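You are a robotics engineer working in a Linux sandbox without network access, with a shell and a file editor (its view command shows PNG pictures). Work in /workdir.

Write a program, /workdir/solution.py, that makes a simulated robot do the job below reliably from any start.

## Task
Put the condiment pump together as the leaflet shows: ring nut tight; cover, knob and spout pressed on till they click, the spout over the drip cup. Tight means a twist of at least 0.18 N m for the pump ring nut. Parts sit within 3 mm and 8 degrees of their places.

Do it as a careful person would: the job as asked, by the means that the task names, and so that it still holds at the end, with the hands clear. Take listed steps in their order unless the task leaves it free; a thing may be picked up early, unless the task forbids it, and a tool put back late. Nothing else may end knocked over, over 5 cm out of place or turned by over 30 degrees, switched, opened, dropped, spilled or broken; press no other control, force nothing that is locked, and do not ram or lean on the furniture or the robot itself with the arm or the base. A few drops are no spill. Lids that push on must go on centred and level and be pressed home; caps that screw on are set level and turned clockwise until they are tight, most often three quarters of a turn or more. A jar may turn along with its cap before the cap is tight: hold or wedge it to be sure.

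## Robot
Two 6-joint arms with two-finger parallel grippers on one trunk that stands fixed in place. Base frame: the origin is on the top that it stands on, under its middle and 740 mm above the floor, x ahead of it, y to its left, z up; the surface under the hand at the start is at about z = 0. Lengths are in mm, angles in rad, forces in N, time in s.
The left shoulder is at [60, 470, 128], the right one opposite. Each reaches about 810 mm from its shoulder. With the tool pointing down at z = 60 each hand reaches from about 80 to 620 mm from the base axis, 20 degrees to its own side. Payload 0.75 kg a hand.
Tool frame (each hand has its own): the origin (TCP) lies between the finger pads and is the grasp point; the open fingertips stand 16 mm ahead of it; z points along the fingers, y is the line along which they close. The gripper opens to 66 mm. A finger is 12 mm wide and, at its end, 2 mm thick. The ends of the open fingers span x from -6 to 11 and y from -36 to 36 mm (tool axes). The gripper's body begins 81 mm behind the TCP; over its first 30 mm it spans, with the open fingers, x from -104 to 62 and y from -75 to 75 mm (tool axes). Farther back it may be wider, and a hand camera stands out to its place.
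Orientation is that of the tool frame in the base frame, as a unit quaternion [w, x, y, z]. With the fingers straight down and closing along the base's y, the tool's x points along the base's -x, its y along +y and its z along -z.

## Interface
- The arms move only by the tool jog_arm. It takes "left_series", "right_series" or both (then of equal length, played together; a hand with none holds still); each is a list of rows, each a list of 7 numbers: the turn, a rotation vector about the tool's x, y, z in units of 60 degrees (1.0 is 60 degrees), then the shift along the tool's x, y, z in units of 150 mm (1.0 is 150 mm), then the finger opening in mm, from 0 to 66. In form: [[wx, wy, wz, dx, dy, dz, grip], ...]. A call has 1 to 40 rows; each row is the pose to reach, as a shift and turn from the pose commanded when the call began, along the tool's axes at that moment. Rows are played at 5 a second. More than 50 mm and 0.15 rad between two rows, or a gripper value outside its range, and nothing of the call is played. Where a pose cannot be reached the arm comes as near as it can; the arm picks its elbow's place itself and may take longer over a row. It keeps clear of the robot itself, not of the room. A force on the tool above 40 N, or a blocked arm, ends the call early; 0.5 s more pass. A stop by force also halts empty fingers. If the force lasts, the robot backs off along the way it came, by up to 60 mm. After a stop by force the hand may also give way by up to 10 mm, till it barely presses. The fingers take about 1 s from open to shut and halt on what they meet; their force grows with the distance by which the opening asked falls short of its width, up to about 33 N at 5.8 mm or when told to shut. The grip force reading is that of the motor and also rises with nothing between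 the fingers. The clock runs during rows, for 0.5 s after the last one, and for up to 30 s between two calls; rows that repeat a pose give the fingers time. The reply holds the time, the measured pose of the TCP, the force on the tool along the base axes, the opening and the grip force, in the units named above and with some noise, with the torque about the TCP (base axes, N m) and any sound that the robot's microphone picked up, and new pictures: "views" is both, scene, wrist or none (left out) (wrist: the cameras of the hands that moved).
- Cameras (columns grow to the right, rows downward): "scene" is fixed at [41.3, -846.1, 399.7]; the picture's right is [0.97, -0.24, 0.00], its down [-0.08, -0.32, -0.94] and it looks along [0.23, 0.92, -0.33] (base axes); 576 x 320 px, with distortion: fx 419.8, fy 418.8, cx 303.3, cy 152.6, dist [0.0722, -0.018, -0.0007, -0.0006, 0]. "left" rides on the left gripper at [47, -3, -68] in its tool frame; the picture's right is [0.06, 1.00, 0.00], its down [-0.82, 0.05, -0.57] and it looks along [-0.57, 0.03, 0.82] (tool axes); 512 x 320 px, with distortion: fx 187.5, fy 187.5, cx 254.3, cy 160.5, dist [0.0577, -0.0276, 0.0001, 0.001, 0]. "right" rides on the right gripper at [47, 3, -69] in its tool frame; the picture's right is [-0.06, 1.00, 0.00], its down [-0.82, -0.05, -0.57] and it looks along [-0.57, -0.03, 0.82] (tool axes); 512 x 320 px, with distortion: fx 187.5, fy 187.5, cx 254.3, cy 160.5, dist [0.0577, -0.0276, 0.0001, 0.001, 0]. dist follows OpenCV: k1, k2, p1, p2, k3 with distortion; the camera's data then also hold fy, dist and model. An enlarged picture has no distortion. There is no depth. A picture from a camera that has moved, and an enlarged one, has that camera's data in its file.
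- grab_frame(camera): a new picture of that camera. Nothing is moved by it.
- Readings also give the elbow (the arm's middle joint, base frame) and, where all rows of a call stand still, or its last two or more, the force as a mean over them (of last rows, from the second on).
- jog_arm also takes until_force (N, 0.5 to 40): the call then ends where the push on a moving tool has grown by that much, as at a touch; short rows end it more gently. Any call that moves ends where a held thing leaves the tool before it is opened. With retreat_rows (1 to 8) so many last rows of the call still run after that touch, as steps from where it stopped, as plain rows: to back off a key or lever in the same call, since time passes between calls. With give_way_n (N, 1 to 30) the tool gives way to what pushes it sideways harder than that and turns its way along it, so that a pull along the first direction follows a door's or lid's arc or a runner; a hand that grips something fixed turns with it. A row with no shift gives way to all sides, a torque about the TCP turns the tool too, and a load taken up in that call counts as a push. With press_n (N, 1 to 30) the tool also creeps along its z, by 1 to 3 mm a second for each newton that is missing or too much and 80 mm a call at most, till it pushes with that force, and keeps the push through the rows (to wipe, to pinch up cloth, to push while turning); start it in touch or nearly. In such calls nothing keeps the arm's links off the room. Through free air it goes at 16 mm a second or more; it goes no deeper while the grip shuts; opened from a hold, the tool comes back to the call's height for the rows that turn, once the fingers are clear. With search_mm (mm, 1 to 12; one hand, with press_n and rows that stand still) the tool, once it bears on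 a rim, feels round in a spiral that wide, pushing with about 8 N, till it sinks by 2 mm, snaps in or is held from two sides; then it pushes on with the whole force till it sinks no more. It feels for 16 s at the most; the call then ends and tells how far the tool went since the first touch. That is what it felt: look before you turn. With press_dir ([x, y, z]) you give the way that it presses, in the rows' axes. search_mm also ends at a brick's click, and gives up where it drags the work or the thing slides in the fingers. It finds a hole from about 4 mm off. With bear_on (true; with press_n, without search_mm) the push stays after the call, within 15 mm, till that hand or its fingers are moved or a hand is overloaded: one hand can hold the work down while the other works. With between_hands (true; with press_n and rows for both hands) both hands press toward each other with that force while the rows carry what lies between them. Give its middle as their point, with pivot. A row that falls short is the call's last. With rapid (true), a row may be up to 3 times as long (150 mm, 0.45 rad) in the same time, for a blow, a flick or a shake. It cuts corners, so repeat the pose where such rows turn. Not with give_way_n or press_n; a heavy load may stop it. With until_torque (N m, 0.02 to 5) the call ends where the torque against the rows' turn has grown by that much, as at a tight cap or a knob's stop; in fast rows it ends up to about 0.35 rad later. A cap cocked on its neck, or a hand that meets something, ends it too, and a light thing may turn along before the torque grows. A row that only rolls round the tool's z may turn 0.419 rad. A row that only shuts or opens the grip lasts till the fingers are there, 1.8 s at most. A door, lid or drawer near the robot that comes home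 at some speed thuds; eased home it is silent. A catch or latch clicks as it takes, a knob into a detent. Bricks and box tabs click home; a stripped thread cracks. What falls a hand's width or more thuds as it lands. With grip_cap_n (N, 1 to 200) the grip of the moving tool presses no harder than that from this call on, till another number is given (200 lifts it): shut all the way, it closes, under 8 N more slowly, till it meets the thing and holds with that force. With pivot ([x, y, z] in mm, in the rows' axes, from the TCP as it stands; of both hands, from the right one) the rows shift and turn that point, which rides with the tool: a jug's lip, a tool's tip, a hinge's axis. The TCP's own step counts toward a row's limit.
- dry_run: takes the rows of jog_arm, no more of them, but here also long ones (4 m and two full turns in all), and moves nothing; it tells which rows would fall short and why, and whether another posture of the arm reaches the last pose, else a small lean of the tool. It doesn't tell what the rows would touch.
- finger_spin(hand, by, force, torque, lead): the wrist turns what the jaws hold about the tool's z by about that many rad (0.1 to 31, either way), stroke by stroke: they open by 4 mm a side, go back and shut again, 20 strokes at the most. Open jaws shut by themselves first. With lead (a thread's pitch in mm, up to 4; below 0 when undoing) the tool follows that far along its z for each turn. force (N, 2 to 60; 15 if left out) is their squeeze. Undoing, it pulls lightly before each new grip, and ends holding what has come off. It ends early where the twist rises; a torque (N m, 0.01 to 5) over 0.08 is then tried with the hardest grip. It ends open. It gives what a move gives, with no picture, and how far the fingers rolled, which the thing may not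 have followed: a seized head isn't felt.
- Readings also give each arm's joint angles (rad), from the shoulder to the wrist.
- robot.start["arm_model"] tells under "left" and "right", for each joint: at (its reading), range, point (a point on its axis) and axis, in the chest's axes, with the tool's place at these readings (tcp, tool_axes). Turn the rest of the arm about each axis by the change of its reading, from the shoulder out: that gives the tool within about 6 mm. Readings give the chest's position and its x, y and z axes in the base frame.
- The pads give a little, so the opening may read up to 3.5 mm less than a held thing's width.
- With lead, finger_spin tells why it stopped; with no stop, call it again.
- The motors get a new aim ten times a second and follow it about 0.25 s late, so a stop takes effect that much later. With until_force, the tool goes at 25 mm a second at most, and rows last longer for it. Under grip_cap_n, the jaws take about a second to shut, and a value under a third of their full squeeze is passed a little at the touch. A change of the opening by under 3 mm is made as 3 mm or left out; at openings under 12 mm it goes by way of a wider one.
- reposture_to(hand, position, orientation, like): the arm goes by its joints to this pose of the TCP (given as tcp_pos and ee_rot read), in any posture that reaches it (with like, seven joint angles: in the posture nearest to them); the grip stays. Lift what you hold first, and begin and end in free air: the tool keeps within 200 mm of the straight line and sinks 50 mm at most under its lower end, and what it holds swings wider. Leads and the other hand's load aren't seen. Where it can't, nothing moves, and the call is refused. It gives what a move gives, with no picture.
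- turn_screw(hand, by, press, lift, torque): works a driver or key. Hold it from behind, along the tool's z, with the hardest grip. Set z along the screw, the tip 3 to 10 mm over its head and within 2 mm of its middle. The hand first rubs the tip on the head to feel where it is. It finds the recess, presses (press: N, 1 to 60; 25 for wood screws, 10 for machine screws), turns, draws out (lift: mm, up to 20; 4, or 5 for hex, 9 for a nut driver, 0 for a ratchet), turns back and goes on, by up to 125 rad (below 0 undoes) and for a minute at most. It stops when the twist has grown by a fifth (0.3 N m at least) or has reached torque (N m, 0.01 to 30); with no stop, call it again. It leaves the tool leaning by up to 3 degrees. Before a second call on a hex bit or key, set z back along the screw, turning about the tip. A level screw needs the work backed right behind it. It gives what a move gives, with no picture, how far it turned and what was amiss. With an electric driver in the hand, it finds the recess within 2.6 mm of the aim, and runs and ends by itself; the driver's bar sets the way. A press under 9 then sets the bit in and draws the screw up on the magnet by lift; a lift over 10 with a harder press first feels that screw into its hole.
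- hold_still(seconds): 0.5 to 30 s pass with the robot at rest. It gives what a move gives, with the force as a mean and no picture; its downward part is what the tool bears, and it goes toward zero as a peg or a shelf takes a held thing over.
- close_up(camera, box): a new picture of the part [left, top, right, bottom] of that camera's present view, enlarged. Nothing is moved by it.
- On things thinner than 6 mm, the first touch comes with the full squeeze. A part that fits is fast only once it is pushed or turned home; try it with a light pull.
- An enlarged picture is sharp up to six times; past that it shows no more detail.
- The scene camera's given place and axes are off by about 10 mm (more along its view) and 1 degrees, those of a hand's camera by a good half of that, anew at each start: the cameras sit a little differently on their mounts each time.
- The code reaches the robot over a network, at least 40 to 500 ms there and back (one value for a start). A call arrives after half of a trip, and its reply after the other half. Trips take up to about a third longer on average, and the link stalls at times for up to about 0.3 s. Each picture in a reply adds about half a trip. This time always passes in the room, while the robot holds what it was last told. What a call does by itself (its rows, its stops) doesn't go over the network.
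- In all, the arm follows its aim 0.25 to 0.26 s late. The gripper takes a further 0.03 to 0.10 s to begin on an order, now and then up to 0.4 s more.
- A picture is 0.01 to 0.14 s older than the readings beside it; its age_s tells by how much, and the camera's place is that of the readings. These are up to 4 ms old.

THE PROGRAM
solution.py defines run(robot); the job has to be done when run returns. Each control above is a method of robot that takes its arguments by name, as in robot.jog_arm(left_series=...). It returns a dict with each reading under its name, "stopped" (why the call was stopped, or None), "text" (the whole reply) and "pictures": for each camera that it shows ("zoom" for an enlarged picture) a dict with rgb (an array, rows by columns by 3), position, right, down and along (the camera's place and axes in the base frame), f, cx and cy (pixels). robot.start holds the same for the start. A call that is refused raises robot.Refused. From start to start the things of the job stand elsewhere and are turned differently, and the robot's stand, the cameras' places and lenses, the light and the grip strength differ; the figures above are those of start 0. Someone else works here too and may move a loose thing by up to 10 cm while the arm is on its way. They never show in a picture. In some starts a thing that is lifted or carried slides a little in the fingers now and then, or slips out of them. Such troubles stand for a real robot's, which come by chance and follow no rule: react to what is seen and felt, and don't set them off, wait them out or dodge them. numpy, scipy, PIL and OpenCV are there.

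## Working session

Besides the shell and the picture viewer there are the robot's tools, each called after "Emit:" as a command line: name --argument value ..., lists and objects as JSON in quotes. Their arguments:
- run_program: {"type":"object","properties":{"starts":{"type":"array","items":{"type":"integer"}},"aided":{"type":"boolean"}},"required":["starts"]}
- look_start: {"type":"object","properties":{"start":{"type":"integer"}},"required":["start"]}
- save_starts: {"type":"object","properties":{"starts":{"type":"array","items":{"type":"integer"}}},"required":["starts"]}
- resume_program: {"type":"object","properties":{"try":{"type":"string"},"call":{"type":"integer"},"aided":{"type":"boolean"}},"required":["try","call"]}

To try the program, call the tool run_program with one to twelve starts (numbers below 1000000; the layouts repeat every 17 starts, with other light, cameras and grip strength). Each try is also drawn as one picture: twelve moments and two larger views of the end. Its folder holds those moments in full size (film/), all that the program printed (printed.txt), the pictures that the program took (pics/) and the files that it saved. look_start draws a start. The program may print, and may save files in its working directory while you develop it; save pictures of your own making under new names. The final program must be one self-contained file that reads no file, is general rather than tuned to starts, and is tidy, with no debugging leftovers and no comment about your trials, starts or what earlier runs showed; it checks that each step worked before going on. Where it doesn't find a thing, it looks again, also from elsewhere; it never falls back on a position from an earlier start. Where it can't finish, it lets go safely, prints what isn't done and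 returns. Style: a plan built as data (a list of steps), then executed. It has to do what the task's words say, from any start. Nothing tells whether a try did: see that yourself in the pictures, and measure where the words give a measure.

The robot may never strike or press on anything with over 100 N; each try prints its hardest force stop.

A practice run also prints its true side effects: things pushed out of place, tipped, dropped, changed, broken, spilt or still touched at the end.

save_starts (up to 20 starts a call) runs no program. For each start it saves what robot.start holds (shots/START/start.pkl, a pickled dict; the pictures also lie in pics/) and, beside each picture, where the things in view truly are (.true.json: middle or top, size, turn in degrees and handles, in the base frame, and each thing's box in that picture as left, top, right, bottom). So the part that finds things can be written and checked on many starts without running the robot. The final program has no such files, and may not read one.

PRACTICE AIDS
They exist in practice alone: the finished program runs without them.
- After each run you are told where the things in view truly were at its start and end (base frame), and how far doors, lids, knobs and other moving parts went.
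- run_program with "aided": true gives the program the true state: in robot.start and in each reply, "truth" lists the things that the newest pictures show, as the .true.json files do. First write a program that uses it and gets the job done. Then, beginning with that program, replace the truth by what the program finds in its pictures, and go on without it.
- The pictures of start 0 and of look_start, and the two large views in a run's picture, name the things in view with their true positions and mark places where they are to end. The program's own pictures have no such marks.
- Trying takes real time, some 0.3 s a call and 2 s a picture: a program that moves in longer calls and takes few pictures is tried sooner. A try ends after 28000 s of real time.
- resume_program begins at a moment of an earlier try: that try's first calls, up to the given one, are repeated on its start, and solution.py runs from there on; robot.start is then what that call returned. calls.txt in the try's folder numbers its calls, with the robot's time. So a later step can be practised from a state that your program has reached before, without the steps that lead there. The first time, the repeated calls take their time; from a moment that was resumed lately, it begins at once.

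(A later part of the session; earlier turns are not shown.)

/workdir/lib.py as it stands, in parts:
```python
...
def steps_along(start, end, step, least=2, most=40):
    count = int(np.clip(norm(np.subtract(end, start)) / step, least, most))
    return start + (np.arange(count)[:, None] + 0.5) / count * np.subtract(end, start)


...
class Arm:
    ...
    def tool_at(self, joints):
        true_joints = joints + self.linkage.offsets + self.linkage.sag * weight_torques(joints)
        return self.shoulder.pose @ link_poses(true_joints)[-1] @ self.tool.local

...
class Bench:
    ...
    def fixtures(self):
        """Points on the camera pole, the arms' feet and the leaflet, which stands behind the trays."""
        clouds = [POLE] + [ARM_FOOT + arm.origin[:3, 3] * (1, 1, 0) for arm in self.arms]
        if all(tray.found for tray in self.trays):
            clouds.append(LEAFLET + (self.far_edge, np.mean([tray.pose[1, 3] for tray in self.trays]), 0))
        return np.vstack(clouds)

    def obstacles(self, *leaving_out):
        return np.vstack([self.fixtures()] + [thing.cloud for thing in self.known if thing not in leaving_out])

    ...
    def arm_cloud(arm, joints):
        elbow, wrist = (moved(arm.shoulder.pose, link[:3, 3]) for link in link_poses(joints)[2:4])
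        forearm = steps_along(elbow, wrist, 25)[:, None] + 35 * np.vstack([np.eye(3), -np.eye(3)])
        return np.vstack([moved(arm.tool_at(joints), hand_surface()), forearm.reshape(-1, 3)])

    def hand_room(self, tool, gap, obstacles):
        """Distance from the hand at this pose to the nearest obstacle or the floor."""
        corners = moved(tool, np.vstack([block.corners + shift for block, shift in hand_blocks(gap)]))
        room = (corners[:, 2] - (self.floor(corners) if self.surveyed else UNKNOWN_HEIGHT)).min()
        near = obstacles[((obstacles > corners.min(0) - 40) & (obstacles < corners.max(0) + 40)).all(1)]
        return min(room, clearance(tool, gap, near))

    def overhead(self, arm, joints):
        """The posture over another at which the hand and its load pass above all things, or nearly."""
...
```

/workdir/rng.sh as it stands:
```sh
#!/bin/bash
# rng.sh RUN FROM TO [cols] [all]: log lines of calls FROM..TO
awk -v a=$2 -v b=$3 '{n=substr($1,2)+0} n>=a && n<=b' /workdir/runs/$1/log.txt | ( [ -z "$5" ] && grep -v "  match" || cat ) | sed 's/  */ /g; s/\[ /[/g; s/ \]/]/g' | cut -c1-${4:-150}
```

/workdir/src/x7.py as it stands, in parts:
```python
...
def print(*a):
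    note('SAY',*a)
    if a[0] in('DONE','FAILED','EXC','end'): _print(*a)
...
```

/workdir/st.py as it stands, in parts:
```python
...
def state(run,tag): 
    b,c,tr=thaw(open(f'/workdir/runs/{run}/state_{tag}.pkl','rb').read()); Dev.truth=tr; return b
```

```bash
cd /workdir; for d in runs/042_start{9,10,11,13,14,15} runs/040_start{1,2,5,7,16}; do echo == $d; awk '/STEP knob/{f=1} /STEP cup/{f=0} f' $d/log.txt | grep -E "REL|push|SOUND" | sed 's/  */ /g; s/\[ /[/g; s/ \]/]/g' | awk '/REL/{r=$0; next} {if(r){print r; r=""} print}' | cut -c1-140 | head -7; done
```

```text
== runs/042_start9
[708] REL knob,plunger knob [-0.62 0.41 3.37 0.02 0.22 -0.13] [191.0, 220.0] 2 age 0
[709] push r [-0. -0. -8.] tcp [341.04 -71.96 215.93] F [1.83 5.77 12.49] T [0.48 0.07 -0.15] lag [-12. 21. 29. -29. 0. -1.]
[710] SOUND ['heard: snap']
[710] push r [-0. -0. -12.] tcp [341.1 -72.25 215.42] F [4.18 10.01 20.41] T [0.27 0.34 0.07] lag [-23. 33. 40. -39. 2. -3.]
[711] push r [0. 0. 0.] tcp [340.61 -72.15 215.91] F [-0.3 0.42 -1.53] T [0. 0.02 0.03] lag [-1. -0. 15. 5. -4. -2.]
== runs/042_start10
[772] REL knob,plunger knob [-1.29 -0.79 2.91 0.19 0.17 -0.03] [189.0, 218.0] 2 age 0
[773] push r [-0. -0. -8.] tcp [400.1 8.05 214.63] F [-4.99 -2.59 6.62] T [0.46 0.04 -0.1] lag [-10. 24. 34. -14. -3. -6.]
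[774] SOUND ['heard: snap']
[774] push r [-0. -0. -12.] tcp [399.21 8.19 213.84] F [2.24 6.23 16.63] T [0.3 0.37 0.07] lag [-16. 34. 45. -28. 4. -6.]
[775] push r [0. 0. 0.] tcp [398.7 8.69 214.01] F [-0.43 0.67 -3.4] T [0.01 -0.02 -0.03] lag [-3. 0. 14. 10. -5. -8.]
== runs/042_start11
[688] REL knob,plunger knob [-0.55 -0.04 2.58 -0.26 -0.37 -0.11] [189.0, 217.0] 1 age 0
[689] push r [-0. -0. -8.] tcp [365.16 43.73 215.21] F [0.98 4.01 11.25] T [0.41 0.13 -0.04] lag [-12. 26. 36. -21. 9. -6.]
[690] SOUND ['heard: snap']
[690] push r [-0. -0. -12.] tcp [363.94 43.57 214.54] F [3.59 9.01 18.44] T [0.21 0.36 0.06] lag [-20. 35. 52. -27. 9. -13.]
[691] push r [0. 0. 0.] tcp [362.87 44.39 215.03] F [-1.1 -0.95 -1.18] T [0.04 0.23 -0.01] lag [-3. -1. 25. 7. -10. -17.]
== runs/042_start13
[692] REL knob,plunger knob [0.55 -1.21 3.24 -0.03 0.17 -0.03] [191.0, 219.0] 2 age 0
[693] push r [-0. -0. -8.] tcp [326.31 35.44 219.1] F [1.39 4.3 9.01] T [0.34 0.08 -0.07] lag [-7. 18. 33. -9. 0. -6.]
[694] SOUND ['heard: snap']
[694] push r [-0. -0. -12.] tcp [324.58 35.19 218.36] F [2.84 8.02 16.66] T [0.44 0.18 -0.05] lag [-16. 29. 46. -15. -1. -10.]
[695] push r [0. 0. 0.] tcp [323.47 35.2 218.87] F [0.35 1.48 -0.11] T [-0.3 0.21 0.06] lag [-3. -1. 18. 7. -12. -8.]
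== runs/042_start14
[772] REL knob,plunger knob [-0.29 -1.45 3.56 -0.22 0.21 0.01] [190.0, 219.0] 2 age 0
[773] push r [-0. -0. -8.] tcp [350.43 -22.18 216.26] F [-6.48 -3.31 4.7] T [0.33 0.14 -0.01] lag [-16. 22. 29. -20. -9. -4.]
[774] SOUND ['heard: snap']
[774] push r [-0. -0. -12.] tcp [349.95 -22.26 215.33] F [2.86 8.9 18.35] T [0.13 0.28 0.04] lag [-26. 41. 27. -30. 8. -6.]
[775] push r [0. 0. 0.] tcp [347.56 -21.67 215.93] F [-3.76 -3.46 -3.54] T [0.11 0.1 -0.02] lag [-5. 4. 11. 5. -8. -10.]
== runs/042_start15
[761] REL knob,plunger knob [-0.44 0.61 1.85 -0.04 0.03 0.27] [189.0, 218.0] 2 age 0
[762] push r [-0. -0. -8.] tcp [321.36 -16.26 216.02] F [-1.13 2.44 11.48] T [0.34 0.24 -0.01] lag [-6. 17. 39. -26. -4. 4.]
[763] SOUND ['heard: snap']
[763] push r [-0. -0. -12.] tcp [320.26 -17.34 215.46] F [-1.06 4.94 16.42] T [0.44 0.37 -0.04] lag [-14. 28. 47. -37. -5. -5.]
[764] push r [0. 0. 0.] tcp [320.02 -17.52 215.62] F [-0.17 0.72 -1.68] T [-0.12 -0.05 0.] lag [3. -3. 23. 8. -12. -6.]
== runs/040_start1
[988] REL knob,plunger knob [0.34 -0.96 2.34 -0.14 -0.09 0.04] [189.0, 217.0] 2 age 0
[989] push r [-0. -0. -8.] tcp [375.57 -86.47 216.87] F [-0.43 1.3 15.57] T [0.36 0.14 -0.01] lag [-9. 41. 25. -23. 10. -8.]
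[990] SOUND ['heard: snap']
[990] push r [-0. -0. -12.] tcp [373.54 -88.04 215.93] F [1.34 5.91 21.24] T [0.5 0.22 -0.05] lag [-21. 50. 34. -37. 15. -9.]
[991] push r [0. 0. 0.] tcp [373.41 -87.93 216.12] F [1.17 1.94 -0.55] T [-0.02 -0.12 -0.07] lag [-3. 7. 10. 7. -2. -1.]
== runs/040_start2
[805] REL knob,plunger knob [-0.33 0.78 2.21 -0.43 0.03 0.14] [189.0, 217.0] 1 age 0
[806] push r [-0. -0. -8.] tcp [360.87 5.65 216.32] F [0.82 3.29 13.86] T [0.35 0.15 0.03] lag [-9. 30. 41. -19. 5. -2.]
[807] SOUND ['heard: snap']
[807] push r [-0. -0. -12.] tcp [358.46 4.75 215.64] F [1.98 6.48 19.63] T [0.25 0.46 0.04] lag [-14. 40. 47. -27. 10. -10.]
[808] push r [0. 0. 0.] tcp [357.96 5.15 215.83] F [2.95 4.59 0.9] T [-0.19 0.15 0.08] lag [-1. 1. 15. 5. -5. -0.]
== runs/040_start5
[795] REL knob,plunger knob [0.92 -0.56 2.01 -0.2 -0.36 0.02] [189.0, 217.0] 1 age 0
[796] SOUND ['heard: snap']
[796] push r [-0. -0. -8.] tcp [386.56 -22.19 214.87] F [-3.54 -0.79 11.02] T [0.55 -0.03 -0.09] lag [-10. 43. 24. -25. 10. -1.]
[797] push r [0. 0. 0.] tcp [386.65 -21.9 215.16] F [2.38 2.23 2.29] T [-0.2 0.16 0.07] lag [0. 8. 11. 3. -5. -4.]
== runs/040_start7
[744] REL knob,plunger knob [-0.17 -0.76 2.54 -0.55 0.32 -0.28] [189.0, 217.0] 1 age 0
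[745] push r [-0. -0. -8.] tcp [325.04 89.41 217.99] F [5.09 9.36 17.82] T [0.12 0.27 0.06] lag [-8. 40. 41. -17. 7. -6.]
[746] SOUND ['heard: snap']
[746] push r [-0. -0. -12.] tcp [322.67 88.45 217.05] F [6.56 16.14 22.03] T [0.27 0.33 0.05] lag [-15. 51. 46. -23. 24. -8.]
[747] SOUND ['heard: pop']
[747] push r [0. 0. 0.] tcp [321.56 88.56 217.15] F [4.54 8.05 3.61] T [-0.3 0.13 0.09] lag [-1. 4. 18. 7. -9. -7.]
== runs/040_start16
[745] REL knob,plunger knob [0.94 1.2 1.02 -0.19 -0.36 -0.2] [189.0, 217.0] 1 age 0
[746] push r [-0. -0. -8.] tcp [325.76 19.98 214.9] F [0.97 5.57 13.69] T [0.43 0.09 -0.04] lag [-13. 33. 38. -18. 8. -2.]
[747] SOUND ['heard: snap']
[747] push r [-0. -0. -12.] tcp [323.62 19.35 214.31] F [1. 7.69 17.81] T [0.19 0.49 0.06] lag [-21. 40. 47. -30. 11. -7.]
[748] push r [0. 0. 0.] tcp [323.94 20.36 214.59] F [6.94 11.36 3.51] T [-0.24 0.16 -0.01] lag [-3. 1. 15. 7. 1. -8.]
```

```bash
cd /workdir; cat src/p4_bench.py; ./rng.sh 042_start0 770 798 130
```

```text
# ---------------------------------------------------------------- the bench: things, room to move, looking

class Thing(Frame):
    def __init__(self, belief, name, solids):
        super().__init__(belief)
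        self.name, self.solids, self.found = name, solids, False
        self.surface = np.vstack([solid.surface() for solid in solids])
        self.middle = (self.surface.max(0) + self.surface.min(0)) / 2
        self.radius = norm(self.surface - self.middle, axis=1).max()

    @property
    def cloud(self):
        return moved(self.pose, self.surface)

    @property
    def centre(self):
        return moved(self.pose, self.middle)

    @property
    def carrier(self):
        """The lowest of the things that this one is mounted on."""
        return self.parent.carrier if isinstance(self.parent, Thing) else self

    def hides(self, eye, points):
        """Which of the points this thing hides from an eye, all in the room's axes."""
        sight, offset = unit(eye - points), self.centre - points
        depth = (sight * offset).sum(1)
        near = (norm(offset, axis=1) ** 2 - depth ** 2 < self.radius ** 2) & (depth > -self.radius)
        hidden = np.zeros(len(points), bool)
        if near.any():
            hidden[near] = ~unhidden(self.solids, *(moved(inv(self.pose), part) for part in (eye, points[near])))
        return hidden


POLE = np.vstack([circle(75 if height < 100 else 50, height, 24)[0] for height in range(0, 700, 15)])
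ARM_FOOT = np.vstack([circle(105 if height < 30 else 70, height, 36)[0] for height in range(0, 140, 12)])
LEAFLET = np.array([(0.33 * z, y, z) for y in range(-230, 231, 10) for z in range(0, 281, 10)])
UNKNOWN_HEIGHT = 130
GOOD_MATCH, SURE_MATCH = 0.4, 0.62
FINEST = spread(0.1, 0.1, 0.12, 0.15)


def outward(arm, point):
    return heading(point[:2] - arm.origin[:2, 3])


class Bench:
    """The arms and the things, with the room that they leave.

    The list of catches has a 1 for each that was heard to click home and a -1 for each that popped open.
    """

    def __init__(self, robot):
        self.robot, self.belief = robot, Belief()
        self.catches, self.catches_due = [], 0
        self.arms = [Arm(robot, self.belief, side, self.catches) for side in ("left", "right")]
        self.things = {name: Thing(self.belief, name, solids) for name, solids in SOLIDS.items()}
        self.trays = [self.things["blue tray"], self.things["green tray"]]
        self.arms[0].other, self.arms[1].other = self.arms[::-1]
        self.surveyed, self.tried = False, []

    @property
    def known(self):
        return [thing for thing in self.things.values() if thing.found and thing.carrier.found]

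    def floor(self, points):
        """Height of the table or the tray under each point."""
        height = np.zeros(len(points))
        for tray in self.trays:
            if tray.found:
                height[(np.abs(moved(inv(tray.pose), points)[:, :2]) < TRAY.half).all(1)] = TRAY_FLOOR
        return height

    @property
    def far_edge(self):
        return max(tray.pose[0, 3] for tray in self.trays) + TRAY.half[0] + 3

    def fixtures(self):
        """Points on the camera pole, the arms' feet and the leaflet, which stands behind the trays."""
        clouds = [POLE] + [ARM_FOOT + arm.origin[:3, 3] * (1, 1, 0) for arm in self.arms]
        if all(tray.found for tray in self.trays):
            clouds.append(LEAFLET + (self.far_edge, np.mean([tray.pose[1, 3] for tray in self.trays]), 0))
        return np.vstack(clouds)

    def obstacles(self, *leaving_out):
        return np.vstack([self.fixtures()] + [thing.cloud for thing in self.known if thing not in leaving_out])

    @staticmethod
    def arm_cloud(arm, joints):
        elbow, wrist = (moved(arm.shoulder.pose, link[:3, 3]) for link in link_poses(joints)[2:4])
        forearm = steps_along(elbow, wrist, 25)[:, None] + 35 * np.vstack([np.eye(3), -np.eye(3)])
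        return np.vstack([moved(arm.tool_at(joints), hand_surface()), forearm.reshape(-1, 3)])

    def hand_room(self, tool, gap, obstacles):
        """Distance from the hand at this pose to the nearest obstacle or the floor."""
        corners = moved(tool, np.vstack([block.corners + shift for block, shift in hand_blocks(gap)]))
        room = (corners[:, 2] - (self.floor(corners) if self.surveyed else UNKNOWN_HEIGHT)).min()
        near = obstacles[((obstacles > corners.min(0) - 40) & (obstacles < corners.max(0) + 40)).all(1)]
        return min(room, clearance(tool, gap, near))

    def overhead(self, arm, joints):
        """The posture over another at which the hand and its load pass above all things, or nearly."""
        tool = arm.tool_at(joints)
        lowest = moved(tool, np.vstack([hand_surface()] + [moved(thing.local, thing.surface) for thing in [arm.held] if thing]))
        tops = [thing.cloud[:, 2].max() for thing in self.known if thing is not arm.held]
        for rise in np.arange(max(tops + [UNKNOWN_HEIGHT]) + 20 - lowest[:, 2].min(), 0, -20):
            higher = arm.joints_for(raised(tool, rise))
            if higher is not None and np.abs(higher - joints).max() < 1.2:
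                return higher
        return joints

    def route(self, arm, goal, caution=0):
        """Postures that lead an arm, and what it holds, to a goal with room to spare."""
        other = arm.other
        obstacles = np.vstack([self.obstacles(arm.held), self.arm_cloud(other, other.joints)])
        tree = cKDTree(obstacles)

        def room(joints):
            tool = arm.tool_at(joints)
            result = min(self.hand_room(tool, arm.gap, obstacles), own_room(joints) + 10 - 15 * caution)
            if arm.held:
                cloud = moved(tool @ arm.held.local, arm.held.surface[::3])
                result = min(result, cloud[:, 2].min() - TRAY_FLOOR, tree.query(cloud, distance_upper_bound=40)[0].min())
            return result

        def clear(path):
            postures = np.vstack([steps_along(a, b, 0.04, 1, 200) for a, b in zip(path, path[1:])])
            from_ends = [norm(postures - end, axis=1) for end in (path[0], path[-1])]
            needed = np.minimum(np.minimum(*[spare - 3 + 60 * away for spare, away in zip(at_ends, from_ends)]), 25)
            return all(room(postures[i]) > needed[i] for i in random.permutation(len(postures)))

        random = np.random.default_rng(caution)
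        overheads = [self.overhead(arm, joints) for joints in (arm.joints, goal)]
        at_ends = room(arm.joints), room(goal)
        for attempt in range(300):
            boldness = min(attempt / 30 + caution / 2, 1.5)
            vias = [end + boldness * random.normal((0, -0.3, 0.15, 0, 0.1, 0), (0.15, 0.15, 0.2, 0.1, 0.2, 0.1))
                    for end in overheads]
            path = [arm.joints, *np.clip(vias, *(arm.limits + (0.1, -0.1)).T), goal]
            if clear(path):
                return path[1:]
        raise Trouble(f"no free way for the {arm.side} arm")

    def travel(self, arm, goal):
        if goal is None:
            raise Trouble(f"the {arm.side} hand can't reach its aim")
        other = arm.other
        if not other.held and cKDTree(self.arm_cloud(arm, goal)).query(self.arm_cloud(other, other.joints))[0].min() < 20:
            self.park(other)
        for caution in range(3):
            try:
                return arm.follow(self.route(arm, goal, caution))
            except FellShort:
                if np.abs(arm.joints - goal).max() < 0.12:
                    return
        raise Trouble(f"the {arm.side} arm does not get through")

    def vantage(self, arm, target, azimuth, elevation, distance, obstacles=None, room=30):
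        """A posture from which the camera sees a point, as nearly as may be in the given way."""
        other = arm.other
        obstacles = np.vstack([self.obstacles(arm.held), self.arm_cloud(other, other.joints) if obstacles is None
                               else obstacles])
        changes = product(range(-12, 13), range(-2, 5), range(-1, 5))
        for turn, rise, back in sorted(changes, key=lambda change: norm(np.multiply(change, (0.7, 1, 1)))):
            sight = pose(target, Z * (azimuth + turn * 15 * DEG)) @ DOWN @ turned(Y, elevation + (rise * 8 - 90) * DEG)
            tool = sight @ pose(-Z * distance * 1.15 ** back, Y * 20 * DEG) @ pose(-arm.camera.local[:3, 3])
            joints = arm.joints_for(tool)
            if joints is None or arm.slack(joints) < 0.06:
                continue
            if min(self.hand_room(tool, WIDE_OPEN, obstacles), own_room(joints) + 10) > room:
                return joints
        raise Trouble(f"no place for the {arm.side} camera")

    def visit(self, arm, point, turn=0, elevation=58, distance=290):
        self.travel(arm, self.vantage(arm, point, outward(arm, point) + turn * DEG, elevation * DEG, distance))

    def park(self, arm):
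        self.visit(arm, np.array([320, 0.65 * arm.origin[1, 3], 0]), 0, 70, 380)

    def photograph(self, arm, points=None, margin=12):
        """A picture from a hand's camera, enlarged round the points if some are given."""
        if points is None:
            return arm.picture(self.robot.grab_frame(camera=arm.side)["pictures"][arm.side])
        lens, seen = arm.lens, moved(inv(arm.camera.pose), points)
        seen = seen[lens.shows(seen, 0)]
        if not len(seen):
            return self.photograph(arm)
        pixels, scale = lens.project(seen), lens.focal[0] / np.median(seen[:, 2])
        share = ((np.ptp(pixels, axis=0) + 2 * margin * scale) / lens.size).max()
        half = lens.size / 2 * np.clip(max(share, 0.17 * scale), 1 / 6, 0.99)
        middle = np.clip((pixels.max(0) + pixels.min(0)) / 2, half, lens.size - half)
        frame = np.round(np.r_[middle - half, middle + half]).astype(int).tolist()
        return arm.picture(self.robot.close_up(camera=arm.side, box=frame)["pictures"]["zoom"])

    def in_sight(self, arm, points, leaving_out=None):
        """Which points neither a hand nor a known thing hides from an arm's camera."""
        eye = arm.camera.pose[:3, 3]
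        hidden = [thing.hides(eye, points) for thing in self.things.values()
                  if thing.found and thing is not leaving_out and (thing.carrier.found or thing.carrier is leaving_out)]
        for hand in self.arms:
            local_eye, local = (moved(inv(hand.tool.pose), part) for part in (eye, points))
            blocks = hand_blocks(hand.gap)[:2 if hand is arm else None]
            hidden += [block.hides(local_eye - shift, local - shift, 1.0) for block, shift in blocks]
        return ~np.any(hidden, axis=0)

    def visible_outline(self, arm, picture, thing, view):
        step = 5 * norm(moved(view, thing.middle)) / picture.focal[0]
        points, tangents = outline(thing.solids, inv(view)[:3, 3], step)
        shown = picture.shows(moved(view, points))
        shown[shown] = self.in_sight(arm, moved(arm.camera.pose @ view, points[shown]), thing)
        return points[shown], tangents[shown]

    def compare(self, arm, picture, thing, outline_of=None):
        """Match a thing in a picture near where it is believed to be."""
        return match(picture, inv(arm.camera.pose) @ thing.pose,
                     outline_of or partial(self.visible_outline, arm, picture, thing),
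                     thing.doubt(arm.camera) + spread(0.2, 0.2, 0.1, 0.1))

    def accept(self, arm, thing, found, floor):
        """Let a match move the belief; no picture counts as finer than a floor."""
        damping = inv(np.eye(6) + found.information @ floor)
        self.belief.update(thing.slopes_from(arm.camera), damping @ found.information, damping @ found.pull)

    def register(self, arm, picture, thing, coarseness=1):
        """Whether a picture shows a thing about where it is believed to be; None if it is hidden."""
        found = self.compare(arm, picture, thing)
        if found is None:
            return None
        if found.quality < GOOD_MATCH:
            return False
        sight = np.r_[moved(inv(thing.pose), arm.camera.pose[:3, 3]) - thing.middle, 0, 0, 0]
        size_error = (0.5 if thing.name == "ball" else 0.04) / thing.radius
        self.accept(arm, thing, found, FINEST * coarseness ** 2 + np.outer(sight, sight) * size_error ** 2)
        return True

    def calibrate_fingers(self, arm):
        """Find the camera's place on its hand from the edges of the fingers."""
        lines = Lines([edge * (1, side, 1) + Y * side * arm.gap / 2 for edge in FINGER_EDGES for side in (1, -1)])
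        points, tangents = lines.edges(None, 1)
        picture = self.photograph(arm, moved(arm.tool.pose, points), 8)
        found = self.compare(arm, picture, arm.tool, lambda view: (points, tangents))
        if found.quality > 0.6:
            self.accept(arm, arm.tool, found, FINEST * 3 ** 2)
[770] INHAND cup right tilt 0.33 merit 6.04 spot [3.93 0.05 10.03] turn [0.02 0.36 0.03] gap 39.00
[771] grip l 66.00 -> 66.00 0.10
[774] travel l [206. 176. 85.] q [-0.81 -1.59 2.46 -1.82 0.49 2.3] err [-5. 12. -9. -27. 7. 29.]
[779] travel r [220. 60. 66.] q [1.27 -0.57 0.68 -0.04 1.51 -1.91] err [3. 3. -9. -17. 7. 6.]
[782] REL cup,jar cup [-1.05 -0.47 22.31 -0.05 0.93 0.04] [34.0, 65.0] 1 age 0
[783] line r to [217.7 60.1 57.] err [-0.47 0.2 -2.03] rot [-0.04 -0.18 0.01] F [-2.9 -8.6 -2.5] gap 39.00 Tz -0.03
[785] REL cup,jar cup [2.85 0.31 10.22 0.12 -0.21 -0.08] [23.0, 53.0] 0 age 0
[786] line r to [217.8 60.3 54.4] err [0.08 -0.47 0.24] rot [-0.1 0.15 0.03] F [-3.6 -9.5 -3.5] gap 39.00 Tz 0.01
[787] line r to [217.8 60.3 44.4] err [0.75 -0.35 0.8] rot [0.17 -0.27 0.3] F [-0.8 -3. -1.1] gap 39.00 Tz 0.03
[789] REL cup,jar cup [1.22 -0.03 0.36 -0.09 -0.54 -0.23] [13.0, 43.0] 1 age 0
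[790] push r [0. 0. 0.] tcp [218.56 59.99 46.09] F [-3.14 -10.73 -2.11] T [0.2 -0.08 0.03] lag [1. 8. 21. 7. -16. 5.]
[791] grip r 51.00 -> 51.00 0.10
[792] line r to [218.8 60.5 62.3] err [-0.69 0.15 -2.37] rot [-0.11 -0.13 0.06] F [0.9 3. -1.] gap 51.00 Tz -0.01
[793] line r to [218.4 60.7 89.9] err [-0.24 1.1 -0.8] rot [0.11 0. -0.01] F [4. 9.9 0.1] gap 51.00 Tz -0.03
[795] REL cup,jar cup [0.66 -0.72 -0.23 -0.03 0.01 0.] [12.0, 42.0] 0 age 0
[795] SAVED cup 795
[795] STEP spout
[795] SAY spout: no free way for the right arm
[795] WHERE route < travel < visit < revisit < fetch < bring < press_on < carry_out
[795] RECOVERED [None, None] est-truth [4.78 4.98 0.85] truth [344.0, -369.0, 30.0] tilt 9 yaw -110.0 est tilt 9.0 yaw 250.2 age 0
[795] SAY spout: no free way for the right arm
[795] WHERE route < travel < visit < revisit < fetch < bring < press_on < carry_out
[795] RECOVERED [None, None] est-truth [4.78 4.98 0.85] truth [344.0, -369.0, 30.0] tilt 9 yaw -110.0 est tilt 9.0 yaw 250.2 age 0
[795] SAY spout: no free way for the right arm
[795] WHERE route < travel < visit < revisit < fetch < bring < press_on < carry_out
[795] RECOVERED [None, None] est-truth [4.78 4.98 0.85] truth [344.0, -369.0, 30.0] tilt 9 yaw -110.0 est tilt 9.0 yaw 250.2 age 0
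[795] SAY spout: no free way for the right arm
[795] WHERE route < travel < visit < revisit < fetch < bring < press_on < carry_out
[795] RECOVERED [None, None] est-truth [4.78 4.98 0.85] truth [344.0, -369.0, 30.0] tilt 9 yaw -110.0 est tilt 9.0 yaw 250.2 age 0
[795] SAY spout: no free way for the right arm
[795] WHERE route < travel < visit < revisit < fetch < bring < press_on < carry_out
[795] RECOVERED [None, None] est-truth [4.78 4.98 0.85] truth [344.0, -369.0, 30.0] tilt 9 yaw -110.0 est tilt 9.0 yaw 250.2 age 0
[795] SAY spout: no free way for the right arm
[795] WHERE route < travel < visit < revisit < fetch < bring < press_on < carry_out
[795] RECOVERED [None, None] est-truth [4.78 4.98 0.85] truth [344.0, -369.0, 30.0] tilt 9 yaw -110.0 est tilt 9.0 yaw 250.2 age 0
[795] SAY FAILED giving up on the spout
[798] travel l [252. 351. 283.] q [-0.56 -1.8 1.6 -0.02 1.71 0.02] err [14. -14. 17. 7. -13. -11.]
[798] SAY The right arm stays where it is: no free way for the right arm
[798] SAY end 798 1213
```

```bash
cd /workdir; cat src/p6_grasp.py
```

```text
# ---------------------------------------------------------------- choosing a hold

@dataclass(frozen=True)
class Grip:
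    """Where a thing is taken: its width and height there, the spot on the pads and the spare opening.

    The piece that is gripped may stand so far along the thing's x, or lie level along it.
    The fingers need so much room; below zero they may brush a tray's rim.
    """
    width: float
    height: float
    spot: tuple = (2.5, 0, 10)
    spare: float = 10
    along: float = 0
    level: bool = False
    room: float = 0.5

    @property
    def opening(self):
        return self.width + self.spare

    @property
    def point(self):
        return X * self.along + Z * self.height

    def grasp(self, tilt, yaw):
        """The tool's pose in the thing's axes; with a positive tilt the camera is underneath."""
        site = pose(self.point, Y * np.pi / 2 * self.level)
        return site @ turned(Z, yaw * DEG) @ DOWN @ turned(Y, -tilt * DEG) @ pose(np.negative(self.spot))


TIPS = (3.5, 0, 12.5)
GRIPS = {
    "cover": [Grip(37.8, 24)],
    "barrel": [Grip(37, 112.5), Grip(37, 113, TIPS)],
    "ball": [Grip(14, 7, TIPS, 8), Grip(14, 7, (6, 0, 13.5), 8), Grip(14, 7.3, (1, 0, 13.5), 7, room=-2)],
    "spring": [Grip(19.3, 32)],
    "plunger": [Grip(12, 72)],
    "nut": [Grip(50.5, 14)],
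    "collar": [Grip(25, 11), Grip(25, 11, TIPS)],
    "knob": [Grip(39.8, 19)],
    "cup": [Grip(41, 22)],
    "spout": [Grip(18.7, 16, spare=7), Grip(18.7, 21, TIPS, 7)],
}
HANDLES = {
    "barrel": [Grip(28.8, 55)],
    "spring": [Grip(19.3, 12, TIPS)],
    "plunger": [Grip(20.5, 15, TIPS)],
    "nut": [Grip(50.5, 7)],
    "cup": [Grip(41, 9)],
    "spout": [Grip(9.2, 52.7, TIPS, along=36, level=True), Grip(9.2, 37, TIPS, along=55.7)],
}
FINGERTIP = (3.5, 0, 16)
ASTRIDE_THE_NECK = Grip(50, 17.5, FINGERTIP)
TILTS = range(-170, 181, 10)
LIFT, BACK = 55, 45


@dataclass
class Station:
    """A pose at which a thing is taken or let go, and the height of its way up."""
    pose: np.ndarray
    obstacles: np.ndarray
    lift: float = LIFT


@dataclass
class Hold:
    merit: float
    arm: Arm
    grip: Grip
    grasp: np.ndarray


def suppleness(arm, tools):
    """How well an arm can move among some tool poses; below zero where it can't."""
    postures = []
    for tool in tools:
        postures.append(arm.joints_for(tool))
        if postures[-1] is None or np.abs(postures[-1] - postures[0]).max() > 1.2:
            return -1
    slack = min(min(arm.slack(joints), 0.15 + own_room(joints) / 180) for joints in postures)
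    twisted_wrist = 0.5 * abs(postures[0][3]) + 0.2 * abs(postures[0][5])
    return 3 + 8 * min(slack, 0.4) - twisted_wrist if slack > 0.04 else -1


def ease(bench, arm, thing, station, grip, grasp):
    """How well an arm can come to a station and leave it, with the thing and without."""
    tool, gap = station.pose @ grasp, grip.opening
    supple = suppleness(arm, [tool, raised(tool, station.lift), backed(tool, BACK)]) if tool[2, 2] < -0.15 else -1
    if supple < 0:
        return -1
    everything = np.vstack([station.obstacles, moved(station.pose, thing.surface)])
    passes = [(backed(tool, distance), everything, distance / 40) for distance in range(0, BACK, 11)]
    passes += [(raised(tool, height), station.obstacles, 1) for height in np.arange(12, station.lift + 1, 14)]
    room = 40
    for passing, obstacles, error in passes:
        room = min(room, bench.hand_room(passing, gap, obstacles) - error)
        if room < grip.room:
            return -1
    lean = abs(angle_between(tool[:3, 2], -Z) / DEG - 28)
    tried = sum(norm((tool - earlier) * (40, 40, 40, 1)) < 20 for earlier in bench.tried)
    return max(supple + 4 * np.tanh(room / 2.5) - 0.025 * lean - 1.5 * tried, 0.1)


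def holds(bench, thing, station, grips, tilts=TILTS):
    """The best hold of each kind at a station; within a kind only a round thing's spin differs."""
    options, best = [], {}
    for arm, grip, tilt, yaw in product(bench.arms, grips, tilts, range(0, 360, 15)):
        grasp = grip.grasp(tilt, yaw)
        merit = ease(bench, arm, thing, station, grip, grasp)
        if merit > 0:
            kind = arm, grip, tilt * (thing.name != "ball"), yaw * (thing.name in KEYED)
            options.append((Hold(merit - 0.3 * (grip is not grips[0]), arm, grip, grasp), kind))
    for hold, kind in sorted(options, key=lambda option: -option[0].merit):
        if kind not in best and hold.arm.may_reach(station.pose @ hold.grasp):
            best[kind] = hold
    return best


def best_of(options):
    return max(options, key=lambda option: option.merit, default=None)


def joint_merit(*merits):
    return 0.7 * min(merits) + 0.3 * np.mean(merits)


def direct_hold(takings, leavings):
    """The hold to take a thing with so that the same hand can leave it."""
    return best_of(replace(taking, merit=joint_merit(taking.merit, leavings[kind].merit))
                   for kind, taking in takings.items() if kind in leavings)


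def random_turns(count):
    return [pose(turn=turn) for turn in Rotation.random(count, 0).as_rotvec()]


def spins(thing):
    """Turns of a thing that leave it as it was."""
    if thing.name == "ball":
        return [pose(thing.middle) @ turn @ pose(-thing.middle) for turn in random_turns(1500)]
    return yaws(360 if thing.name in KEYED else 15)


def best_spin(bench, thing, hold, station, turns):
    """How well a held thing can be left at a station, and its turn about its own axis for that."""
    return max(((ease(bench, hold.arm, thing, station, hold.grip, spin @ inv(thing.local)), spin) for spin in turns),
               key=lambda option: option[0])


# ---------------------------------------------------------------- picking up, putting down

SEIZING = np.diag(np.square([0.7, 1.5, 0.7, 1.5 * DEG, 1.2 * DEG, 1.5 * DEG]))
SLIDING = np.diag(np.square([1, 0.07, 1, 0.1 * DEG, 2 * DEG, 0.1 * DEG]))


def loosen(thing, covariance):
    """Allow for a held thing's having shifted, in the pads' axes; a round thing's own spin doesn't count."""
    to_own = adjoint(inv(thing.local) @ pose(Grip.spot))
    middle, tilting = adjoint(pose(thing.middle)), {"ball": 0, "spring": 0.4}.get(thing.name, 1)
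    kept = middle @ np.diag([1, 1, 1, tilting, tilting, thing.name in KEYED]) @ inv(middle) @ to_own
    thing.loosen(kept @ covariance @ kept.T)


def miss(actual, meant):
    """Sideways distance, height and turn of a pose off another."""
    shift = actual[:3, 3] - meant[:3, 3]
    return norm(shift[:2]), shift[2], norm(twist_of(inv(meant) @ actual)[3:])


def sight(bench, arm, thing):
    return bench.register(arm, bench.photograph(arm, thing.cloud), thing)


def approach(bench, thing, hold):
    """Bring a hand to a thing by eye."""
    arm, hold.arm.hold = hold.arm, hold
    bench.tried.append(thing.pose @ hold.grasp)
    arm.grip(hold.grip.opening)
    bench.travel(arm, arm.joints_for(backed(thing.pose @ hold.grasp, BACK)))
    if sight(bench, arm, thing) is False:
        raise Trouble(f"the {thing.name} has moved")
    for distance, within in (*[(22, 1.6)] * 3, *[(0, 0.9)] * 4, *[(0, 1.5)] * 4):
        aim = backed(thing.pose @ hold.grasp, distance)
        if norm(aim[:3, 3] - arm.tool.pose[:3, 3]) > within:
            arm.line(aim)
            if sight(bench, arm, thing) is False:
                raise Trouble(f"the {thing.name} has moved")


def seize(bench, thing, hold):
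    approach(bench, thing, hold)
    hold.arm.grip(0)
    if not hold_is_on(hold):
        raise Trouble(f"the fingers closed to {hold.arm.gap:.0f} mm on the {thing.name}")


def hold_is_on(hold):
    return -4.5 < hold.arm.gap - hold.grip.width < 2.5


def take_along(bench, thing, hold):
    """From now on a thing rides in a hand, whose pads have put it midway between them."""
    thing.attach(hold.arm.tool)
    hold.arm.held = thing
    loosen(thing, SEIZING)
    middle = moved(thing.local, hold.grip.point)
    thing.observe(thing.parent, np.r_[Y, np.cross(middle, Y)] @ adjoint(thing.local), -middle[1], 0.3)
    sight(bench, hold.arm, thing)


def pick_up(bench, thing, hold, lift=LIFT):
    arm = hold.arm
    seize(bench, thing, hold)
    take_along(bench, thing, hold)
    for height in (12, 18, lift - 30):
        arm.line(raised(arm.tool.pose, height), free=False)
    loosen(thing, SLIDING)
    sight(bench, arm, thing)


def let_go(arm):
    """Open a hand and back it off."""
    arm.held = None
    arm.relax()
    arm.grip(arm.hold.grip.opening)
    for distance in (15, BACK - 15):
        if arm.joints_for(backed(arm.tool.pose, distance)) is not None:
            arm.line(backed(arm.tool.pose, distance), free=False)


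def upright_turns(thing, station):
    """Turns of a thing about the vertical through its middle, in its own axes."""
    pivot = inv(station.pose) @ pose(moved(station.pose, thing.middle * (1, 1, station.pose[2, 2] < 0.9)))
    return [pivot @ yaw @ inv(pivot) for yaw in yaws(15)]


def put_down(bench, arm, station):
    thing = arm.held
    merit, spin = best_spin(bench, thing, arm.hold, station, upright_turns(thing, station))
    if merit < 0:
        raise Trouble(f"the {thing.name} can't be put down")
    bench.travel(arm, arm.joints_for(raised(station.pose, LIFT) @ spin @ inv(thing.local)))
    loosen(thing, SLIDING)
    sight(bench, arm, thing)
    for height in (8, 3, -1.5):
        arm.line(raised(station.pose, height) @ spin @ inv(thing.local), 5, False)
    suppose(thing, station.pose @ spin, 6 if thing.name == "spout" else 0.2)
    let_go(arm)


# ---------------------------------------------------------------- passing a thing from one arm to the other

def free_stations(bench, thing, rest=np.eye(4)):
    """Places where a thing can rest, well away from other things, the trays' rims and the arms' feet."""
    obstacles = bench.obstacles(thing)
    places = ground_grid((320, 0), 400, 25)
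    places = places[(places[:, 0] > 150) & (places[:, 0] < bench.far_edge - 30)]
    places[:, 2] = bench.floor(places)
    room = cKDTree(obstacles[:, :2]).query(places[:, :2])[0] - norm(moved(rest, thing.surface)[:, :2], axis=1).max()
    from_feet = np.min([norm((places - arm.origin[:3, 3])[:, :2], axis=1) for arm in bench.arms], axis=0)
    return [Station(pose(place) @ rest, obstacles) for place in places[(room > 15) & (from_feet > 220)]]


def set_aside(bench, arm):
    """Put what a hand holds on a free place near its tray: upright, but the spout on its side."""
    thing, tray = arm.held, bench.trays[bench.arms.index(arm)]
    turns = [turned(X, side * 100 * DEG) for side in (1, -1)] if thing.name == "spout" else [np.eye(4)]
    stations = [station for turn in turns for station in free_stations(bench, thing, resting(thing, turn))]
    for station in sorted(stations, key=lambda station: miss(station.pose, tray.pose)[0]):
        if best_spin(bench, thing, arm.hold, station, upright_turns(thing, station))[0] > 4:
            return put_down(bench, arm, station)
    raise Trouble(f"there is no place for the {thing.name}")


@dataclass
class Relay:
    """One arm takes a thing and stands it where the other can get it."""
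    merit: float
    hold: Hold
    station: Station


def best_relay(bench, thing, takings, leavings):
    options = []
    for station in free_stations(bench, thing):
        if max(norm(station.pose[:3, 3] - arm.origin[:3, 3]) for arm in bench.arms) < 740:
            there = holds(bench, thing, station, GRIPS[thing.name][:1], (20, 35, 40, 50))
            first, second = direct_hold(takings, there), direct_hold(there, leavings)
            if first and second:
                options.append(Relay(joint_merit(first.merit, second.merit), first, station))
    return best_of(options)


@dataclass
class Meeting:
    """One arm holds a thing up in a pose, and the other takes it there."""
    merit: float
    hold: Hold
    pose: np.ndarray
    taking: Hold


def room_between(thing, giving, grip, grasp):
    """Room between two hands at a thing, as one comes and the other goes."""
    room, gaps = 40, (giving.grip.opening, grip.opening)
    for going, coming in ((0, 0), (0, 12), (12, 0), (0, 28), (28, 0)):
        tools = backed(giving.grasp, going), backed(grasp, coming)
        for i in (0, 1):
            room = min(room, clearance(tools[i], gaps[i], moved(tools[1 - i], hand_surface(gaps[1 - i], 8))),
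                       clearance(tools[i], gaps[i], thing.surface) + 3)
        if room < 4:
            return -1
    return room


def best_meeting(bench, thing, givings, leavings):
    pairs = []
    for giving in sorted(givings, key=lambda hold: -hold.merit)[:30]:
        others = sorted((hold for hold in leavings.values() if hold.arm is not giving.arm), key=lambda hold: -hold.merit)
        for leaving, spin in islice(product(others, yaws(360 if thing.name in KEYED else 30)), 72):
            room = room_between(thing, giving, leaving.grip, spin @ leaving.grasp)
            if room > 0:
                pairs.append((joint_merit(giving.merit, leaving.merit, 3 + min(room, 12) / 2), giving,
                              replace(leaving, grasp=spin @ leaving.grasp)))
    options = []
    turns = random_turns(1500)
    for merit, *pair in sorted(pairs, key=lambda entry: -entry[0])[:6]:
        for place, turn in product([(300, 0, 300), (360, 0, 300)], turns):
            meeting = pose(place) @ turn @ pose(-thing.middle)
            tools = [meeting @ hold.grasp for hold in pair]
            if max(tool[2, 2] for tool in tools) < 0.2:
                supple = min(suppleness(hold.arm, [tool, backed(tool, BACK)]) for hold, tool in zip(pair, tools))
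                if supple > 0 and all(bench.hand_room(tool, WIDE_OPEN, bench.obstacles(thing)) > 20 for tool in tools):
                    options.append(Meeting(joint_merit(merit, supple + 3), pair[0], meeting, pair[1]))
    return best_of(options)


def hand_over(bench, meeting):
    giver = meeting.hold.arm
    thing = giver.held
    bench.travel(giver, giver.joints_for(meeting.pose @ inv(thing.local)))
    loosen(thing, SLIDING)
    sight(bench, giver, thing)
    seize(bench, thing, meeting.taking)
    thing.attach(meeting.taking.arm.tool)
    meeting.taking.arm.held = thing
    let_go(giver)
    take_along(bench, thing, meeting.taking)
    sight(bench, giver, thing)
```

```bash
cd /workdir; cat st.py; cat src/dev.py | head -80; cat > t11.py <<'E'
from st import *
import lib
from lib import *
b=state('042_start0','cup')
L,R=b.arms
print(R.joints,L.joints)
obst=np.vstack([b.obstacles(None), b.arm_cloud(L,L.joints)])
for name,o in [('things',b.obstacles(None)),('left',b.arm_cloud(L,L.joints)),('fix',b.fixtures())]:
    print(name,b.hand_room(R.tool.pose,R.gap,o))
oh=b.overhead(R,R.joints); print('overhead',oh,R.tool_at(oh)[:3,3])
for j in steps_along(R.joints,oh,0.1,1,200):
    print(np.round(R.tool_at(j)[:3,3]),[round(b.hand_room(R.tool_at(j),R.gap,o),1) for o in (b.obstacles(None),b.arm_cloud(L,L.joints),b.fixtures())])
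E
python t11.py
```

```text
"""offline: load a saved bench"""
from on import *
def state(run,tag): 
    b,c,tr=thaw(open(f'/workdir/runs/{run}/state_{tag}.pkl','rb').read()); Dev.truth=tr; return b
# ---- development harness
import pickle, time, os, builtins
np.set_printoptions(suppress=True, precision=2, linewidth=170)
NAMES={'pump jar':'jar','pump barrel':'barrel','valve ball':'ball','pump spring':'spring','pump plunger':'plunger','portion collar':'collar','drip cup':'cup','pump cover':'cover','pump ring nut':'nut','pump knob':'knob','pump spout':'spout','green drying tray':'green tray','blue drying tray':'blue tray'}
class Dev:
    calls=0; truth={}; log=None; n=0; shots=[]; t0=time.time(); bench=None; tag=''
def note(*a):
    if Dev.log is None: Dev.log=open('log.txt','w')
    builtins.print(f'[{Dev.calls}]',*[f'{x:.2f}' if isinstance(x,float) else x for x in a],file=Dev.log,flush=True)
class Spy:
    def __init__(s,robot): s._r=robot; s.start=robot.start; s.Refused=robot.Refused; s._t(robot.start)
    def _t(s,r):
        for t in r.get('truth') or []:
            if t['name'] in NAMES: Dev.truth[NAMES[t['name']]]=dict(t,call=Dev.calls)
    def __getattr__(s,k):
        if k.startswith('_'): raise AttributeError(k)
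        def f(**a):
            r=getattr(s._r,k)(**a); Dev.calls+=1; s._t(r); Dev.last=r
            if r.get('stopped'): note('STOPPED',k,r['stopped'])
            snd=[l for l in r['text'].split('\n') if 'sound' in l.lower() or 'hear' in l.lower()]
            if snd: note('SOUND',snd)
            return r
        return f
def overlay(picture,sets,name,text=''):
    im=np.ascontiguousarray(np.clip(picture.rgb,0,255).astype(np.uint8)[...,::-1])
    for P,col in sets:
        for u in picture.project(P): cv2.circle(im,(int(u[0]*8),int(u[1]*8)),5,col,-1,cv2.LINE_AA,3)
    cv2.putText(im,text,(3,13),0,.45,(0,255,255),1)
    os.makedirs('ov',exist_ok=True); cv2.imwrite(f'ov/{name}.jpg',im,[1,88])
_compare=Bench.compare
def compare(self,arm,picture,thing,outline_of=None):
    t=time.time(); found=_compare(self,arm,picture,thing,outline_of); name=getattr(thing,'name','fingers')
    view=inv(arm.camera.pose)@thing.pose; vis=outline_of or partial(self.visible_outline,arm,picture,thing)
    if found is None: note('  match',arm.side[0],name,'hidden'); return None
    v2=view@twisted(found.twist); P=vis(v2)[0]; S=thing.doubt(arm.camera)+spread(.2,.2,.1,.1); Dev.n+=1
    note('  match',Dev.n,arm.side[0],name,'q',float(found.quality),'n',len(P),'tw',found.twist*[1,1,1,57.3,57.3,57.3],'chi',float(np.sqrt(found.twist@inv(S)@found.twist)),'t',time.time()-t)
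    overlay(picture,[(moved(view,P[::3]),(0,255,255)),(moved(v2,P),(0,0,255))],f'{Dev.n:04d}_{arm.side[0]}_{name.replace(" ","")}',f'{Dev.n} c{Dev.calls} {arm.side[0]} {name} q{found.quality:.2f}')
    return found
Bench.compare=compare
def off_truth(thing):
    t=Dev.truth.get(thing.name)
    if not t: return 'no truth'
    mid=thing.middle if thing.name not in('cover',) else thing.middle*(0,0,1)
    return f"est-truth {moved(thing.pose,mid)-t['centre']} truth {t['centre']} tilt {t['tilt']} yaw {t['yaw']} est tilt {angle_between(thing.pose[:3,2],Z)/DEG:.1f} yaw {heading(thing.pose[:3,0])/DEG+90:.1f} age {Dev.calls-t['call']}"
def show_arm(a):
    sd=np.sqrt(np.diag(a.tool.doubt(None)))
    note('arm',a.side,'off',a.linkage.offsets/DEG,'sag',a.linkage.sag/DEG,'mount',a.camera.local[:3,3],'sd',sd[:3],sd[3:]/DEG,'bias',a.friction.estimates[:,0]*1000,'play',a.friction.estimates[:,1])
import io,zlib
class _P(pickle.Pickler):
    def persistent_id(s,o): return 'robot' if isinstance(o,Spy) else None
    def reducer_override(s,o):
        if isinstance(o,Picture): return _pic,({k:v for k,v in o.__dict__.items() if k in('rgb','size','focal','middle','distortion')},)
        if isinstance(o,Solid):
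            for k,v in SOLIDS.items():
                for i,x in enumerate(v):
                    if x is o: return _solid,(k,i)
        return NotImplemented
def _solid(k,i): return SOLIDS[k][i]
def _pic(d):
    p=Picture.__new__(Picture); p.__dict__.update(d); p.maps={}; return p
def freeze(o):
    f=io.BytesIO(); _P(f).dump(o); return zlib.compress(f.getvalue(),1)
def thaw(b,robot=None):
    class U(pickle.Unpickler):
        def persistent_load(s,i): return robot
        def find_class(s,m,n): return globals()[n] if n in globals() and not m.startswith(('numpy','scipy','builtins')) else super().find_class(m,n)
    return U(io.BytesIO(zlib.decompress(b))).load()
_run=run
def guarded(f):
    def run(robot):
        import traceback
        try: f(Spy(robot))
        except Exception as e:
            note(traceback.format_exc()); print('EXC',repr(e)[:200])
        pickle.dump(Dev.moves,open('moves.pkl','wb')); print('end',Dev.calls,round(time.time()-Dev.t0))
    return run
def wrap(owner,name,after):
    f=owner[name] if isinstance(owner,dict) else getattr(owner,name)
    def g(*a,**k):
        r=f(*a,**k); after(r,*a,**k); return r
[ 1.27 -0.57  0.59 -0.01  1.6  -1.91] [-0.8  -1.59  2.46 -1.83  0.5   2.31]
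things 13.264768614696337
left 34.070584084059334
fix 40.0
overhead [ 1.27 -0.54  0.37 -0.01  1.79 -1.9 ] [216.68  62.37 139.86]
[217.  63. 103.] [np.float64(14.3), np.float64(33.1), np.float64(40.0)]
[217.  63. 128.] [np.float64(14.4), np.float64(33.1), np.float64(40.0)]
```

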